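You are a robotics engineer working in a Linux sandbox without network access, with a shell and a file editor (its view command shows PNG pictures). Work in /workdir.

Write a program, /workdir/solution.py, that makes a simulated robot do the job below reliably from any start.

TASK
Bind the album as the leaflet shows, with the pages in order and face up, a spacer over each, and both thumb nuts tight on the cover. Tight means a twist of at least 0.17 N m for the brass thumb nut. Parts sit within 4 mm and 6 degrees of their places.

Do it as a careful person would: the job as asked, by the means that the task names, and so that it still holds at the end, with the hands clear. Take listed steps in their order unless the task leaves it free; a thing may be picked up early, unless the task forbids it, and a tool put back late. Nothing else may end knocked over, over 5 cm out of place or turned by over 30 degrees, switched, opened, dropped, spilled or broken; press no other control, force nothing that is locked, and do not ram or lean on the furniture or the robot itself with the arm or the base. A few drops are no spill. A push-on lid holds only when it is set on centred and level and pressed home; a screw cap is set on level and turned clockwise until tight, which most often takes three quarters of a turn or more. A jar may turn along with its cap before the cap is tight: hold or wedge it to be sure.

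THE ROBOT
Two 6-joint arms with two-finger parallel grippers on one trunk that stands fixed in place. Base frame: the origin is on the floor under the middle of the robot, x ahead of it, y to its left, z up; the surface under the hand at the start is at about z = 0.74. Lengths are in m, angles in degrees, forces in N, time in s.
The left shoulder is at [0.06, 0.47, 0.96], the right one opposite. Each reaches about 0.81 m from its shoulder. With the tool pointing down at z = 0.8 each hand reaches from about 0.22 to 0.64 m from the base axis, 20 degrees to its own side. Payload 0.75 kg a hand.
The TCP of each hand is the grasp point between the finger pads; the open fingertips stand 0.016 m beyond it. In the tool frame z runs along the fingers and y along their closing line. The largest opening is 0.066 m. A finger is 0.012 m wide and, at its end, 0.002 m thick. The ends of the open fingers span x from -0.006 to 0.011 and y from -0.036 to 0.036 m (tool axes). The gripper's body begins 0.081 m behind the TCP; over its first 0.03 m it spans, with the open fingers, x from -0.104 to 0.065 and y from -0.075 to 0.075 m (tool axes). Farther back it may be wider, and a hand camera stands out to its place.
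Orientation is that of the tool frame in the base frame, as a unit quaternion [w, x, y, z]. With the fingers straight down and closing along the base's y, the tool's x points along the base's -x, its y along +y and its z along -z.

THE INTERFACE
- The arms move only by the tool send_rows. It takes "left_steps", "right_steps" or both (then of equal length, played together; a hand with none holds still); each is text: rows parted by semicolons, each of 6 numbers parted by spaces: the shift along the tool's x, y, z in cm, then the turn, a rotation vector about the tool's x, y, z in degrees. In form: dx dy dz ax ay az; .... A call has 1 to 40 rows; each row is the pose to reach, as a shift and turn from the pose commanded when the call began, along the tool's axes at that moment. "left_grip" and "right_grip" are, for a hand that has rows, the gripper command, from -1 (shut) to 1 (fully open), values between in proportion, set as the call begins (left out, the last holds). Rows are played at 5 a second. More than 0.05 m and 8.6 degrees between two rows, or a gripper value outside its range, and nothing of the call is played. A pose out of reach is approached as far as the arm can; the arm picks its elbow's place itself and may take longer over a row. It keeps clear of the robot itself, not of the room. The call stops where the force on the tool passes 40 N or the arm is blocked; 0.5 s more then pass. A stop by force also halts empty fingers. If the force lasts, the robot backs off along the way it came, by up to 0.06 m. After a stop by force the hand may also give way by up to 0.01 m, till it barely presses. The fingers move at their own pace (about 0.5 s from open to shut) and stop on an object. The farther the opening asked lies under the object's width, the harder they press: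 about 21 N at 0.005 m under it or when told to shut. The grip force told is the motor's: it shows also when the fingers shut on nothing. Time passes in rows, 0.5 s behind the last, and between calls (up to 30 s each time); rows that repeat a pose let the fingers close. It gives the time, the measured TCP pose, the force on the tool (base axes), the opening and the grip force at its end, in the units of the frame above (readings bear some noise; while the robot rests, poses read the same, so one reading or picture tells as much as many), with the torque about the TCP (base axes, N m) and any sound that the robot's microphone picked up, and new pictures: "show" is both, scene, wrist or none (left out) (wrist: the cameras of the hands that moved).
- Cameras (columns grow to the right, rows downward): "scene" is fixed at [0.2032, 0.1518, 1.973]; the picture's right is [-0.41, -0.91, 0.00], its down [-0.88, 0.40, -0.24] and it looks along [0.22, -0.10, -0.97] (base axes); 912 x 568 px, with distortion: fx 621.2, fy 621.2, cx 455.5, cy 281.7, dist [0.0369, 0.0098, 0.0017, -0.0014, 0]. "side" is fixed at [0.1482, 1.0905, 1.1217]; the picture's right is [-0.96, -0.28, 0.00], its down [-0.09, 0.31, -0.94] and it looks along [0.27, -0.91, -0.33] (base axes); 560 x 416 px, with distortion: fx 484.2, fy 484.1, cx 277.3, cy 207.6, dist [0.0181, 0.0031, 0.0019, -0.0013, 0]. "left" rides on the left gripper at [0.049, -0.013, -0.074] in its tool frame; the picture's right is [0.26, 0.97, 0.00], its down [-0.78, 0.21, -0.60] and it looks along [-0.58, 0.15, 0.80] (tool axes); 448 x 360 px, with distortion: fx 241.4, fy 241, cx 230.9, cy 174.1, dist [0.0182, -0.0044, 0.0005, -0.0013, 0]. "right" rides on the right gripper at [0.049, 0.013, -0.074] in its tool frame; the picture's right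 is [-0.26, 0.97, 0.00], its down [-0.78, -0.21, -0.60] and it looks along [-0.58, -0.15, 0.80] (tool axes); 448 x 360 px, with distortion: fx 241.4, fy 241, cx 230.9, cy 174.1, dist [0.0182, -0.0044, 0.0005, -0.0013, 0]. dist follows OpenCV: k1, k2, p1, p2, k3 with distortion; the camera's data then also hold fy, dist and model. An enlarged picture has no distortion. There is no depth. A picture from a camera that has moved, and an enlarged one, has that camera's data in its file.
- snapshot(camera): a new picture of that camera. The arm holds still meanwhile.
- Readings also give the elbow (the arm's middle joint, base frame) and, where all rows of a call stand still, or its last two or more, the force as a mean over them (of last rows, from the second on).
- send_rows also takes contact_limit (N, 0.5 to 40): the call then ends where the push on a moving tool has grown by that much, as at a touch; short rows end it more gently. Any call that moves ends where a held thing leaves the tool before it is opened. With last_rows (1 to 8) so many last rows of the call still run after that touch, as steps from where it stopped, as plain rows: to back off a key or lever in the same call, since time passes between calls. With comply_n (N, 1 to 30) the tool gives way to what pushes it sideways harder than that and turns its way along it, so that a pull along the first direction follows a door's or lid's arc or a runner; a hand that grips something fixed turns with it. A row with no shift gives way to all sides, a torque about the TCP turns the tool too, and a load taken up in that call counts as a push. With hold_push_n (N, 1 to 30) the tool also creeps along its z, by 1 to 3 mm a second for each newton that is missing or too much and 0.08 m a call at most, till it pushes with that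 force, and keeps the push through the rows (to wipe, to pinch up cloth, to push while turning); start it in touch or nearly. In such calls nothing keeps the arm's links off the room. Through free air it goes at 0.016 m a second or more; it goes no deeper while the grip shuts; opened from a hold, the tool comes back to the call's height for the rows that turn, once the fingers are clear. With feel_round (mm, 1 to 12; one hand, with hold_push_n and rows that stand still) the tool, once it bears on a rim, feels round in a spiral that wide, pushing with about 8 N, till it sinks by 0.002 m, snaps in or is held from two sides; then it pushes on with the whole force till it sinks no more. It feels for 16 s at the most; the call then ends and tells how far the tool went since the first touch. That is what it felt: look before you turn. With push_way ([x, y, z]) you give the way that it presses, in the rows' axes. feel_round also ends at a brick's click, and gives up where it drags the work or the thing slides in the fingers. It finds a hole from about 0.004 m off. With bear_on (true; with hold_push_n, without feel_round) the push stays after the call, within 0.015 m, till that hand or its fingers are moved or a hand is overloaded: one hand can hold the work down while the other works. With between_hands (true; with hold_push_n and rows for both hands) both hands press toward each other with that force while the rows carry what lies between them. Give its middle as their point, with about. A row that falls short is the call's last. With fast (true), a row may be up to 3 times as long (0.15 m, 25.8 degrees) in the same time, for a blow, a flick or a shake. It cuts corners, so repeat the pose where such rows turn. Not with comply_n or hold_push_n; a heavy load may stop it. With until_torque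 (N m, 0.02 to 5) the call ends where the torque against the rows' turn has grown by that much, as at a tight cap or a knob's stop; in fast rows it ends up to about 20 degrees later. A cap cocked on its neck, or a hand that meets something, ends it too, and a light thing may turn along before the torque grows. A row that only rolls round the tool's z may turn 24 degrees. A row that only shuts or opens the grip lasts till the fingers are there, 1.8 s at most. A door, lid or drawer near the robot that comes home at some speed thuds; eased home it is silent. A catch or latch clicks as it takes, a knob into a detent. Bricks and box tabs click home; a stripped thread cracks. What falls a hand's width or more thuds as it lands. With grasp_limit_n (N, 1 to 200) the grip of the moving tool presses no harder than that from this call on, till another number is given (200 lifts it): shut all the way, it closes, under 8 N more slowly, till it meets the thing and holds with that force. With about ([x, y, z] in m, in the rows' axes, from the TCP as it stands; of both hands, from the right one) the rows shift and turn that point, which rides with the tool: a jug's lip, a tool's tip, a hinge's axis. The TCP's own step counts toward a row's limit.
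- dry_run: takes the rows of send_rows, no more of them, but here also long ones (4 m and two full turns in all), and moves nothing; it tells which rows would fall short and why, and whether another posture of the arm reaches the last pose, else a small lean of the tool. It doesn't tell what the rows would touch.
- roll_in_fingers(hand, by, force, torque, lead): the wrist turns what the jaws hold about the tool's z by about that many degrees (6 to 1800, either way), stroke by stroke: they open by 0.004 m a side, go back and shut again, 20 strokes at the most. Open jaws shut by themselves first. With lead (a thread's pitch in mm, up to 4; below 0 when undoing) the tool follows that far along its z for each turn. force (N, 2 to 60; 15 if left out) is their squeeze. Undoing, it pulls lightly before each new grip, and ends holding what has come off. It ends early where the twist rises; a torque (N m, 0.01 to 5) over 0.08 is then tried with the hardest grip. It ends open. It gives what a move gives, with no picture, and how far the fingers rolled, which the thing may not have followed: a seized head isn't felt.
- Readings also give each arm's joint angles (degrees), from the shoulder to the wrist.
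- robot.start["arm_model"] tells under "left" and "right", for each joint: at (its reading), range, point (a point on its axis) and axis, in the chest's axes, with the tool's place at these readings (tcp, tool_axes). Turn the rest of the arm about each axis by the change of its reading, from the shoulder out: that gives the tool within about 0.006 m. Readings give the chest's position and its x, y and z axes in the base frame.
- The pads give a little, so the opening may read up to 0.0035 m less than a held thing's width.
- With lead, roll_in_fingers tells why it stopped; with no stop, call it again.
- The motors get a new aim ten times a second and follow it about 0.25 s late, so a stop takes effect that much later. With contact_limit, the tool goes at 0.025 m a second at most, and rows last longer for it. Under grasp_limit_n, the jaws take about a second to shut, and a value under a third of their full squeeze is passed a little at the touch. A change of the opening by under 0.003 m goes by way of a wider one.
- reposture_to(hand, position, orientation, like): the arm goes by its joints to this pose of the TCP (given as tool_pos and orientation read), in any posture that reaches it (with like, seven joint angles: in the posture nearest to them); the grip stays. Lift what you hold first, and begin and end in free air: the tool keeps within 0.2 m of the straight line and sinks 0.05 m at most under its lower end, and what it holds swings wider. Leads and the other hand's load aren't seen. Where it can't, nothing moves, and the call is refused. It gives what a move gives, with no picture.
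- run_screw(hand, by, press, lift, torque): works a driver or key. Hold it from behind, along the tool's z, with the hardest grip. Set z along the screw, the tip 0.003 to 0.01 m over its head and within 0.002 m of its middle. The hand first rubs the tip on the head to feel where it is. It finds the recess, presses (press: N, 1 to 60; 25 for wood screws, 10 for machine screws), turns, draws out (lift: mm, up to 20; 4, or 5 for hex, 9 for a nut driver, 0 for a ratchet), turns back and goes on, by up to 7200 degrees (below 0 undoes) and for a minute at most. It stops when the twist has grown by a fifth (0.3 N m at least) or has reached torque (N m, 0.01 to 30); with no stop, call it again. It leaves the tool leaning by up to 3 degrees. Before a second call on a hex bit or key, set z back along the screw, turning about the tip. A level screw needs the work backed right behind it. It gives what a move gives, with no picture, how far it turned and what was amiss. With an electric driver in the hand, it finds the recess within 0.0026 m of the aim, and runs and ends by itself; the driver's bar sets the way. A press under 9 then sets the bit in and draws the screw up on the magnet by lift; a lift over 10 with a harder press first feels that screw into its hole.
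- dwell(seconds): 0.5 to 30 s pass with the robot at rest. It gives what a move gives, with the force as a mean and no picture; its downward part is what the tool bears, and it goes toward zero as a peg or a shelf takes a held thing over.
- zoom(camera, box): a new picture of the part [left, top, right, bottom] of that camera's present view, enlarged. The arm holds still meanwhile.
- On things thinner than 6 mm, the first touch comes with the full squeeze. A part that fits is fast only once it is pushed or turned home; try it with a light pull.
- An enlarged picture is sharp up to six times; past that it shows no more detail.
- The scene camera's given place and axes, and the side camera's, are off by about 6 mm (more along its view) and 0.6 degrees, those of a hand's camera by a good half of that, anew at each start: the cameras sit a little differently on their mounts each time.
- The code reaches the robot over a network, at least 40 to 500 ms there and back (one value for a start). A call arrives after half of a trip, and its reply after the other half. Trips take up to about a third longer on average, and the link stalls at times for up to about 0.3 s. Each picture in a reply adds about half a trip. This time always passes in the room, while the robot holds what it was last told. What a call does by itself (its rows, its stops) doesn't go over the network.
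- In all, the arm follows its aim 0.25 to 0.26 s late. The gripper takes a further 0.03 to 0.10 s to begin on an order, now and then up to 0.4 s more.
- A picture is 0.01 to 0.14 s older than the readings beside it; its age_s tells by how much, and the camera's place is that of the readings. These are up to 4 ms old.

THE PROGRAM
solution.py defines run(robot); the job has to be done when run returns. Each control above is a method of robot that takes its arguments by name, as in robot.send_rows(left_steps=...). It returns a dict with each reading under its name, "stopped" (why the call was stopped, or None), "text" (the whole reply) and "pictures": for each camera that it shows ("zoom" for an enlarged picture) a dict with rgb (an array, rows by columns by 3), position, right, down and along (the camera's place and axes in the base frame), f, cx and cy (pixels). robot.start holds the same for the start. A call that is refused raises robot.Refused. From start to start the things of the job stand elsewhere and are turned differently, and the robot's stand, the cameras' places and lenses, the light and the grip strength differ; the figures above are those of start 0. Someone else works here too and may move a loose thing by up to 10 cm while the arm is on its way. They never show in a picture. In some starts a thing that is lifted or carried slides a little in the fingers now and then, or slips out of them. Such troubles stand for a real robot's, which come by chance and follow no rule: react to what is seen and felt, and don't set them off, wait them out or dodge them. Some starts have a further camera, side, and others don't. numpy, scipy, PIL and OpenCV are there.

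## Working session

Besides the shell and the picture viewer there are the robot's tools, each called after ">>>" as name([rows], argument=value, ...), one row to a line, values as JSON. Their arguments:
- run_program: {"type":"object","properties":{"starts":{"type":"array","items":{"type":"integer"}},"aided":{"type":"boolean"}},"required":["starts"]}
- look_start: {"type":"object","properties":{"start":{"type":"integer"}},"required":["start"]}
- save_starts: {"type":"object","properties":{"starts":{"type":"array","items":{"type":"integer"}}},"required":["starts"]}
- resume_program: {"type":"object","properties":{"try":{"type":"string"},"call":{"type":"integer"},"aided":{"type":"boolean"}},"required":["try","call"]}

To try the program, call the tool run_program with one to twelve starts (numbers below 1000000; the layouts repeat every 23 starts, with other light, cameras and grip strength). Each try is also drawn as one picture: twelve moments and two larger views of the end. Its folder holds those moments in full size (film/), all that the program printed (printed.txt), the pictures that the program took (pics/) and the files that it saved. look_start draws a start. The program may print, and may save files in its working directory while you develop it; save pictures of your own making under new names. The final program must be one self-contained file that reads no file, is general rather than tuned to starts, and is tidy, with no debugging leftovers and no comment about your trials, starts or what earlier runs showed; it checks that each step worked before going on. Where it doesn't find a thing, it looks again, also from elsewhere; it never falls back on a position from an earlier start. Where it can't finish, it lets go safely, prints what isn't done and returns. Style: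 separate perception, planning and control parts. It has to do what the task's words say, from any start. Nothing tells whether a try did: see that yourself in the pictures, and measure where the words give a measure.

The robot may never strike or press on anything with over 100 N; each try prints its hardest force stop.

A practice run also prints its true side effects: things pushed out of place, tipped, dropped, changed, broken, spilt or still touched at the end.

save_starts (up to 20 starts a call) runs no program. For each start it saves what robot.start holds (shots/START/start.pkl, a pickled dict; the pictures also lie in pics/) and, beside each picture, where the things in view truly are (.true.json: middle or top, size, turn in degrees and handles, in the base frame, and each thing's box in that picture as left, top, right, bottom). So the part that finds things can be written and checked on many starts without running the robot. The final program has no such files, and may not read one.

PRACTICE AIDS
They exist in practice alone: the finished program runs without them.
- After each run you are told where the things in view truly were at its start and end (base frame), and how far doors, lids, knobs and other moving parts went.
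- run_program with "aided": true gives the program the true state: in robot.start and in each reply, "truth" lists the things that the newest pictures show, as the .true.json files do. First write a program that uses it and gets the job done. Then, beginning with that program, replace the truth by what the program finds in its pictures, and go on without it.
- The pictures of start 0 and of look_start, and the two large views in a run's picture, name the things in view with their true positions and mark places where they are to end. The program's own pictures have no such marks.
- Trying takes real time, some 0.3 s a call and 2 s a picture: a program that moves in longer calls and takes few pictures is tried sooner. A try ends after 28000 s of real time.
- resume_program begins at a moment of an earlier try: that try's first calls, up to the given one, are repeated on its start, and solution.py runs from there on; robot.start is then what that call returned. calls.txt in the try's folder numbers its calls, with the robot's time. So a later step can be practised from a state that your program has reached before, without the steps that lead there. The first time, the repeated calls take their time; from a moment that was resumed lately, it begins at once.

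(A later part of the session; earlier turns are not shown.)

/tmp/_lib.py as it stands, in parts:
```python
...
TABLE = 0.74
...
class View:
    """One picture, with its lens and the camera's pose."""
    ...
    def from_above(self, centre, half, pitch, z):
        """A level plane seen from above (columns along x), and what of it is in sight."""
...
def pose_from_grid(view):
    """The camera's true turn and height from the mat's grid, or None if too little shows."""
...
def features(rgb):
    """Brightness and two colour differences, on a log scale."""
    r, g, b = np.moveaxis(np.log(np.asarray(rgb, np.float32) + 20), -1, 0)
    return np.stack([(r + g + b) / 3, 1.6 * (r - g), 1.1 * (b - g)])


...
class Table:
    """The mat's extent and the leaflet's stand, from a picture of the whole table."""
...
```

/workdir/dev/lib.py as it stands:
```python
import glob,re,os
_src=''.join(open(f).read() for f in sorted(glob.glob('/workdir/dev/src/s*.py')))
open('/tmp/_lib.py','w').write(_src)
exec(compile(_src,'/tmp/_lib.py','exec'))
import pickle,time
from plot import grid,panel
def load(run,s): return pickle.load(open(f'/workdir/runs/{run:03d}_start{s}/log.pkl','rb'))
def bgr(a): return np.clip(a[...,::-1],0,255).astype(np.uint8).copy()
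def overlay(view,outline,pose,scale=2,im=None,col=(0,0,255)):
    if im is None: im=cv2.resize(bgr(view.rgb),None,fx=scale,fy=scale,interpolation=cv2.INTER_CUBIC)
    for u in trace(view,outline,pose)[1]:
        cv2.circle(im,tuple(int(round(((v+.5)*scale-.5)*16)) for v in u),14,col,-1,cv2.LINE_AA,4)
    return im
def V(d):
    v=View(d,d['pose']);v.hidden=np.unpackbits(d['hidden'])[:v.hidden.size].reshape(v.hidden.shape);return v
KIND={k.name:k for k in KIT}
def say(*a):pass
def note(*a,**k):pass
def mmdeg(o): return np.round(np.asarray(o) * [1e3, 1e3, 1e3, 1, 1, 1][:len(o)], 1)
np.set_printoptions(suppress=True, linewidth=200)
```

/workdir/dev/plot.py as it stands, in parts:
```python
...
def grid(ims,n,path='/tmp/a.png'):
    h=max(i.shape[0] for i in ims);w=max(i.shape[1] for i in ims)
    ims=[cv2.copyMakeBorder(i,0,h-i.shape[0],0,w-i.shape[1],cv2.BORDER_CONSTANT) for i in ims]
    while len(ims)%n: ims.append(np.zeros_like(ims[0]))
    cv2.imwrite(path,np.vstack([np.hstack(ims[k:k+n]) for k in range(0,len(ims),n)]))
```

View /workdir/shots/9/pics/000_scene.png

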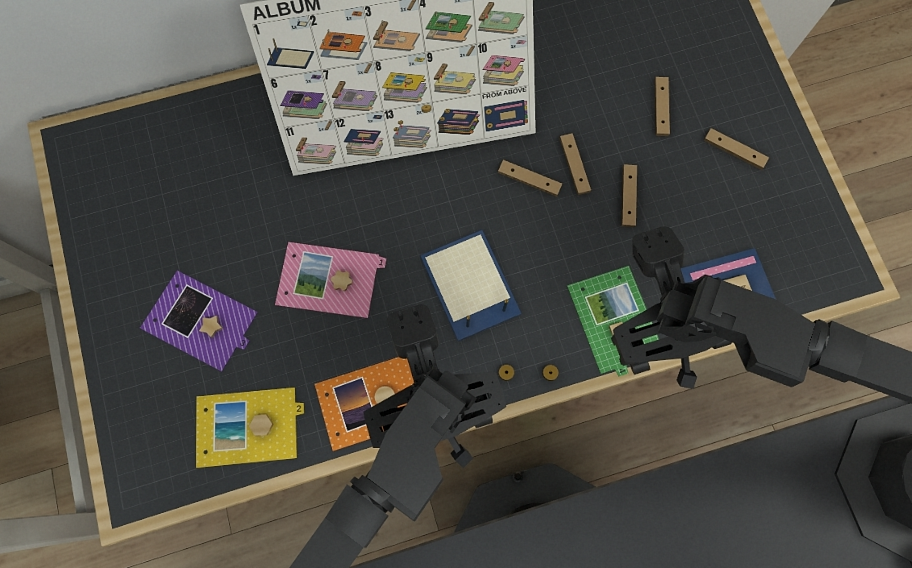

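View /tmp/b.png

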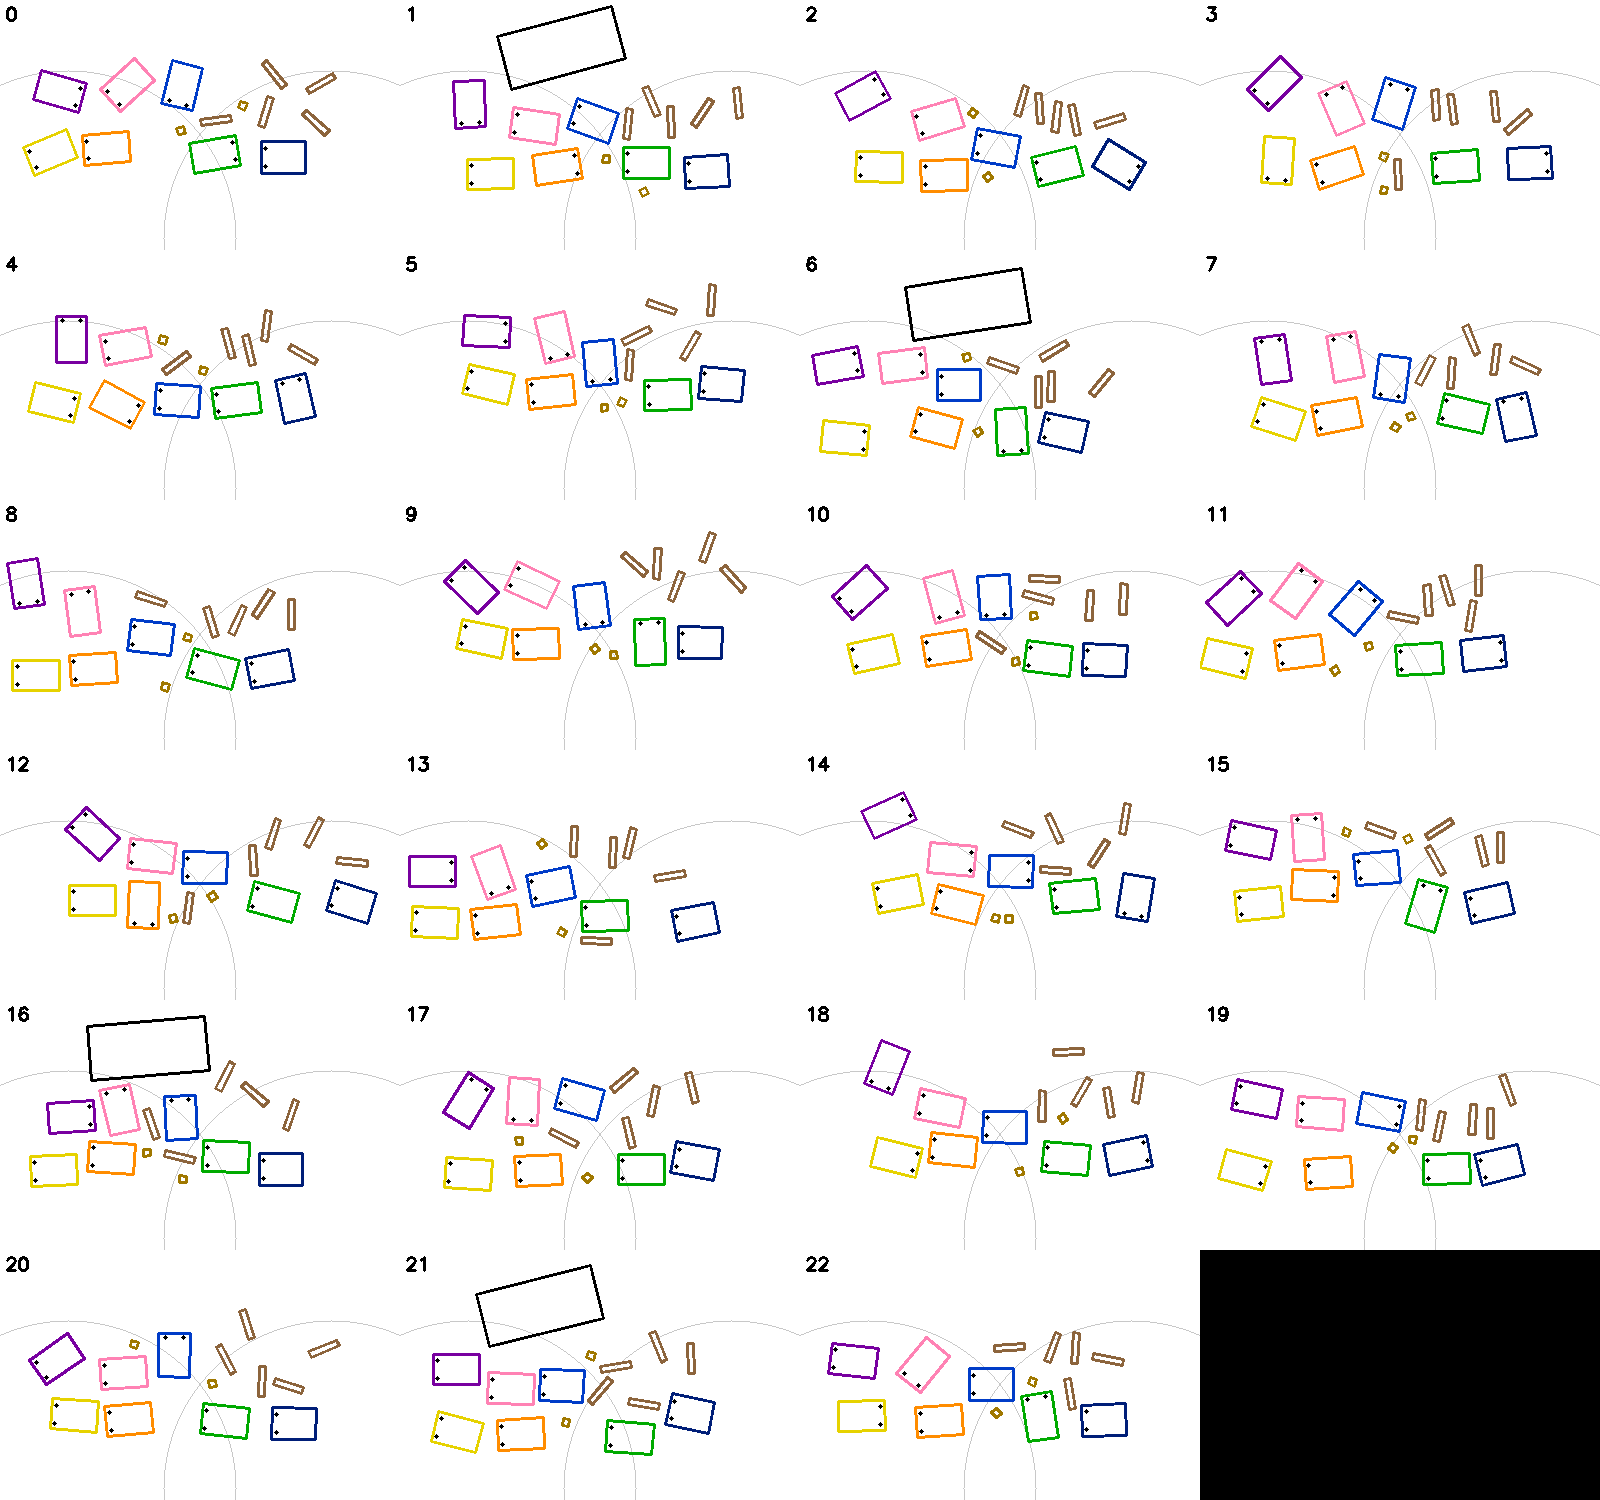

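```bash
cd /workdir/runs; grep -h "sight\|look\|post" 020_start2/say.txt 022_start2/say.txt | cut -c1-150 | awk 'NR%2==0' | head -60; grep -h stopped 0*/say.txt | cut -d' ' -f2- | sort | uniq -c | cut -c1-250
```

```text
[30] look left orange page grid True match 0.77 share 0.96 moved [-0.2 -1.4 -0.1  0.  -0.   0. ] err [-0.8 -2.7  1.   3. ]
[42] look right orange page grid True match 0.84 share 0.95 moved [-0.1 -0.4 -0.2  0.1 -0.1  0.1] err [ 0.1  0.1 -1.6  2.7]
[48] sight orange page share 0.99 0.92 rel [-0.58  3.38 84.93 -0.56 -0.07 -0.66] surprise [ 0.5  3.7 -1.5 -0.4  0.1 -0.3] album [ 0.3 -0.5 -0.1 -0.2 -
[53] sight orange page share 0.95 0.98 rel [-0.77 -0.24 67.04 -0.04 -0.01  0.03] surprise [-0.5 -0.2  0.5 -0.   0.1  0.1] album [-0.1  0.3 -0.2 -0.   
[59] sight orange page share 0.92 0.95 rel [-1.88 -0.47  6.49 -0.08  0.   -0.01] surprise [-1.9 -0.5  2.5 -0.1  0.  -0. ] album [-0.1  0.   0.   0.   
[61] look right spacer grid True match 0.69 share 0.91 moved [-0.  -0.2 -0.3  0.  -0.1 -0.1] err [-0.8 -1.1 -1.5  3.3]
[68] sight spacer share 1.00 0.98 rel [-0.07  0.13 79.7  -0.36  0.13 -0.31] surprise [ 0.1 -0.1  0.2 -0.1 -0.1 -0.1] album [-0. -0. -0.  0. -0.  0.]
[76] sight spacer share 0.96 0.81 rel [-1.37  0.36  9.42  0.24  0.09 -0.59] surprise [ 1.1 -1.3 -0.   0.2  0.  -0.5] album [ 0.7  1.3  0.3 -0.   0.  -
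[81] look right green page grid True match 0.86 share 0.88 moved [-0.2  1.6  0.1 -0.1  0.1  0.7] err [-0.1 -1.7 -0.8  2.9]
[87] sight green page share 0.99 0.95 rel [ 4.34  5.66 87.48 -0.02 -0.04 -0.93] surprise [ 2.2  2.4 -0.1 -0.   0.1 -0.9] album [ 0.2  0.3  0.5 -0.1 -0
[94] sight green page share 0.99 0.98 rel [-0.79  0.12 68.23 -0.11  0.04 -0.06] surprise [-0.2 -0.   0.3  0.   0.1 -0.1] album [-0.1  0.1 -0.   0.  -0
[100] sight green page share 0.92 0.93 rel [-1.33 -0.47 17.15 -0.11  0.18 -0.17] surprise [-1.3 -0.5  2.2 -0.1  0.2 -0.2] album [-0.1 -0.2 -0.1  0.  -
[102] look right spacer grid True match 0.87 share 0.77 moved [-0.3 -0.4  0.3  0.  -0.1 -0. ] err [-0.4 -0.8 -1.4  3.2]
[109] sight spacer share 1.00 0.96 rel [-0.16  0.55 79.9  -0.13  0.41  0.12] surprise [-0.5 -0.4  0.6 -0.1 -0.   0.1] album [-0.  -0.1 -0.   0.  -0.  
[117] sight spacer share 0.96 0.80 rel [-1.35 -0.51 19.91  0.09  0.04  0.09] surprise [-0.   0.   0.   0.  -0.   0.2] album [ 0.1  0.2  0.2 -0.   0.1 
[123] look left purple page grid True match 0.85 share 0.96 moved [-10.4  -2.9   0.2  -0.1  -0.    0. ] err [ 0.5 -4.  -2.   1.7]
[135] look right purple page grid True match 0.88 share 0.95 moved [-0.3 -5.3  0.2 -0.1 -0.  -0.2] err [-0.1 -0.  -1.7  2.6]
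[141] post True 0.86 [ 5.3 -3.1  0.7  2.8] [-11.8   4.2   0.3  -0.4   0.4  -0.5]
[144] sight purple page share 0.99 0.91 rel [-0.97 -0.6  79.83  0.07  0.13  0.04] surprise [-0.9  0.4  1.   0.1  0.1  0. ] album [-0.2  0.2  0.2  0.1 
[150] sight purple page share 0.98 0.84 rel [-1.44  0.02 29.94 -0.25  0.14 -0.33] surprise [-0.2 -0.3  0.1 -0.4  0.1 -0.2] album [ 0.2  0.2 -0.   0.  
[156] look right spacer grid True match 0.86 share 0.99 moved [-9.5 -5.6 -0.  -0.1 -0.  -0.1] err [-0.6 -0.7 -1.5  2.9]
[162] post True 0.85 [ 5.7 -2.9  0.8  2.8] [-10.7   3.9  -0.   -0.2   0.1  -0.2]
[165] sight spacer share 0.99 0.79 rel [-1.12  1.14 81.33 -0.11 -0.29 -0.04] surprise [-1.1  1.   1.8 -0.1 -0.3 -0.3] album [-0.   0.4  0.3  0.2  0.  
[170] sight spacer share 0.98 0.77 rel [-0.45 -0.6  31.2   0.02  0.09 -0.3 ] surprise [-0.3 -0.2  0.3  0.  -0.   0. ] album [-0.1 -0.  -0.1 -0.1  0.  
[176] look left yellow page grid True match 0.84 share 0.94 moved [-8.5  0.1  0.1 -0.3  0.  -0.2] err [-0.2 -3.3 -1.   3.2]
[188] look right yellow page grid True match 0.88 share 0.96 moved [ 2.1 -6.8  0.4 -0.2  0.   0.3] err [ 0.1  0.1 -1.7  2.5]
[194] post True 0.87 [ 5.4 -2.9  0.7  2.8] [-11.    3.8   0.1   0.1   0.2  -0. ]
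[197] sight yellow page share 0.90 0.86 rel [-1.09  1.06 80.55  0.11  0.27 -0.09] surprise [-1.2  1.2  1.7  0.2  0.2 -0.1] album [-0.  -0.   0.1  0.  
[205] sight yellow page share 0.96 0.84 rel [-0.56 -0.55 41.03  0.13  0.62  0.  ] surprise [-0.3 -0.5  0.1 -0.   0.1  0.1] album [ 0.1  0.2  0.3  0.  
[211] look right spacer grid True match 0.78 share 1.00 moved [-9.9 -6.3  0.3 -0.   0.  -0. ] err [ 1.1 -0.5 -1.9  2.8]
[217] post True 0.88 [ 5.8 -2.9  0.7  2.8] [-12.7   2.6   0.2   0.1   0.4  -0.7]
[220] sight spacer share 0.98 0.83 rel [ 0.38  2.09 80.   -0.17 -0.29 -0.2 ] surprise [-0.2  2.   1.   0.  -0.3 -0.2] album [ 0.2  0.2  0.2  0.1 -0.1 
[228] sight spacer share 0.93 0.79 rel [-0.58 -0.55 42.    0.04 -0.06  0.11] surprise [ 0.2  0.5  0.2 -0.2 -0.  -0. ] album [-0.   0.1 -0.  -0.  -0.2 
[234] look left pink page grid True match 0.88 share 0.95 moved [-7.8 -2.8  0.1 -0.2  0.1  0. ] err [ 0.2 -3.7  0.5  1.9]
[245] look right pink page grid True match 0.87 share 0.98 moved [-1.4 -3.1  0.4 -0.1 -0.  -0.5] err [-0.3  0.  -1.6  2.6]
[251] post True 0.83 [ 5.8 -3.1  0.8  2.7] [-11.1   3.7  -0.   -0.    0.2  -0.1]
[254] sight pink page share 0.99 0.78 rel [-0.    2.21 79.47 -0.16 -0.25 -0.32] surprise [-0.6  1.1  1.5 -0.  -0.  -0.4] album [ 0.3 -0.1 -0.2 -0.  -0
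[260] sight pink page share 0.95 0.76 rel [-0.89 -0.54 51.49 -0.22  0.36 -0.16] surprise [ 0.2 -0.3  0.3  0.1  0.3  0.1] album [-0.   0.1  0.2 -0.2  0
[266] look right spacer grid True match 0.74 share 1.00 moved [-9.  -8.4  0.2  0.  -0.  -0.1] err [ 3.  -0.7 -1.8  3. ]
[275] look right spacer grid True match 0.53 share 0.66 moved [-28.    3.    0.1  -0.    0.   20.8] err [-0.1 -1.5 -0.6  3.2]
[281] post True 0.88 [ 5.5 -2.9  0.7  2.8] [-11.2   4.2   0.1  -0.    0.1  -0.2]
[284] sight spacer share 0.60 0.87 rel [-1.52 -0.78 82.25 -0.12  0.29 -0.68] surprise [-2.3 -0.5  2.5 -0.1  0.1 -0.5] album [ 0.2 -0.5 -0.6 -0.  -0.2 
[295] sight spacer share 0.60 0.81 rel [-0.81  1.06 79.5   0.14 -0.05  0.1 ] surprise [-0.3  0.2  0.1  0.   0.  -0.2] album [-0.   0.1  0.   0.  -0.  
[301] sight spacer share 0.66 0.76 rel [-0.41 -0.31 78.23  0.27  0.03 -0.09] surprise [ 0.2  0.5 -0.6  0.1 -0.1 -0. ] album [-0.2  0.6  0.7  0.1  0.1 
[312] sight spacer share 0.58 0.82 rel [ 0.33 -1.99 78.21 -0.02 -0.14 -0.21] surprise [-0.2 -1.4 -0.3  0.1 -0.   0.1] album [-0.1  0.4  0.5  0.1  0.  
[318] sight spacer share 0.70 0.75 rel [-0.27  4.79 78.37 -0.05 -0.01  0.1 ] surprise [ 0.2  3.7 -0.8  0.  -0.1  0.1] album [-0.1  0.6  0.8  0.1  0.  
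[323] sight spacer share 0.89 0.84 rel [ 3.1   3.06 76.7   0.17 -0.24  0.14] surprise [ 2.4  3.8 -1.5  0.2 -0.1  0.2] album [-0.2  0.2  0.3 -0.   0.2 
[332] sight spacer share 0.86 0.78 rel [-1.59 -0.83 52.97 -0.01 -0.01 -0.23] surprise [-0.1 -0.1  0.   0.2 -0.  -0.2] album [-0.1  0.1  0.1  0.   0.1 
[337] look right cover grid True match 0.87 share 0.91 moved [-11.   -1.7  -0.2   0.   -0.2  -0.1] err [ 0.2 -1.1 -1.2  3.4]
[343] sight cover share 0.93 0.80 rel [ 3.67  5.2  87.17  0.32  0.87 -0.35] surprise [-1.  -1.6  3.   0.5  1.2 -0.1] album [ 0.   0.4  0.5 -0.2 -0.   
[348] sight cover share 0.78 0.77 rel [-0.87 -0.08 67.49  0.04  0.33 -0.08] surprise [ 0.1 -0.3 -0.3  0.1  0.1  0.1] album [ 0.   0.3  0.3 -0.   0.  -
[354] sight cover share 0.95 0.84 rel [-1.29  0.04 60.48 -0.    0.68  0.64] surprise [-1.3  0.   0.5 -0.   0.7  0.6] album [-0.1 -1.4 -0.4  0.  -0.1  
      1 4 ['stopped', 'text', 't', 'chest position', 'chest axes', 'fingers rolled', 'strokes', 'truth', 'pictures']
      1 T 0.12 [  0.5   1.9  67.3  -0.1   0.9 -45.9] [-1.0, 0.5, 1.2] [0.11, -0.05, -0.17] q6 -83.86 lag -0.00 0.0211 32.8 t 938.6 47 ["right joints allow a turn about the tool's z of: [260.0, -90.0]", 'stopped in row 13 (right hand): the torque grew
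      1 T 0.20 [ -0.1   1.9  66.7  -0.3   1.2 -65.7] [0.6, 0.9, 0.6] [0.06, -0.04, -0.24] q6 -64.13 lag 0.00 0.0211 32.8 t 944.0 77 ["right joints allow a turn about the tool's z of: [240.0, -110.0]", 'stopped in row 8 (right hand): the torque grew b
      1 T 0.28 [ -2.3   2.2  66.1  -0.7   1.8 -80.4] [-1.4, 0.1, -0.4] [0.05, 0.0, -0.25] q6 -49.49 lag 0.00 0.0211 33.4 t 949.1 108 ["right joints allow a turn about the tool's z of: [220.0, -120.0]", 'stopped in row 7 (right hand): the torque grew 
      1 T 0.36 [ -5.1   3.2  65.7  -1.    2.7 -95. ] [-2.0, -1.6, 0.2] [0.09, 0.0, -0.12] q6 -34.52 lag -0.00 0.0215 33.4 t 953.9 136 ["right joints allow a turn about the tool's z of: [210.0, -140.0]", 'stopped in row 6 (right hand): the torque grew
      1 T 0.45 [ -13.6   -0.9   64.5   -4.4    2.9 -159.1] [-2.8, -1.4, 0.2] [0.28, 0.03, -0.17] q6 30.30 lag -0.00 0.0203 32.8 t 962.5 180 ["right joints allow a turn about the tool's z of: [140.0, -200.0]", 'stopped in row 18 (right hand): the torq
      1 in row 7 (right hand): the held thing left the tool; the commanded pose is now the measured one
      1 stopped right stopped in row 13 (right hand): the torque grew by the amount asked; the commanded pose is now the measured one
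      1 stopped right stopped in row 18 (right hand): the torque grew by the amount asked; the commanded pose is now the measured one
      1 stopped right stopped in row 4 (right hand): the torque grew by the amount asked; the commanded pose is now the measured one
      1 stopped right stopped in row 6 (right hand): the torque grew by the amount asked; the commanded pose is now the measured one
      1 stopped right stopped in row 7 (right hand): the torque grew by the amount asked; the commanded pose is now the measured one
      1 stopped right stopped in row 8 (right hand): the torque grew by the amount asked; the commanded pose is now the measured one
      1 stopped right t: 934.5
      1 the grip shut on nothing ['stopped', 'text', 't', 'chest position', 'chest axes', 'fingers rolled', 'strokes', 'truth', 'pictures']
      2 the jaws are shut, and hold nothing ['stopped', 'text', 't', 'chest position', 'chest axes', 'fingers rolled', 'strokes', 'truth', 'pictures']
```

```bash
cd /workdir/dev; cat > c2.py <<'EOF'
from lib import *
ims=[]
for s in (9,4,15,20):
    st=pickle.load(open(f'../shots/{s}/start.pkl','rb'))
    v=View(st['pictures']['scene']);p=pose_from_grid(v)
    if p is not None: v.pose=p
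    image, seen, corner = v.from_above((0.55, 0.0), (0.45, 0.85), 0.004, TABLE)
    look = features(image)
    xs, ys = (corner[i] + .004 * np.arange(seen.shape[1 - i]) for i in (0, 1))
    inner = np.outer(abs(ys) < 0.45, abs(xs - 0.52) < 0.18) & seen
    dim = inner & (look[0] < np.percentile(look[0][inner], 60))
    look -= np.median(look[:, dim], axis=1)[:, None, None]
    tb=Table(v);print(s,tb.near,tb.left,tb.right)
    ims+=[bgr(image),bgr(np.stack([look[0]*200,np.hypot(look[1],look[2])*500,255*((look[0]>.7)&(np.hypot(look[1],look[2])<.25))],-1))]
grid(ims,8)
EOF
python c2.py
```

```text
9 0.19 0.646 -0.614
4 0.19 0.706 -0.554
15 0.266 0.7 -0.56
20 0.19 0.6220000000000001 -0.6379999999999999
```

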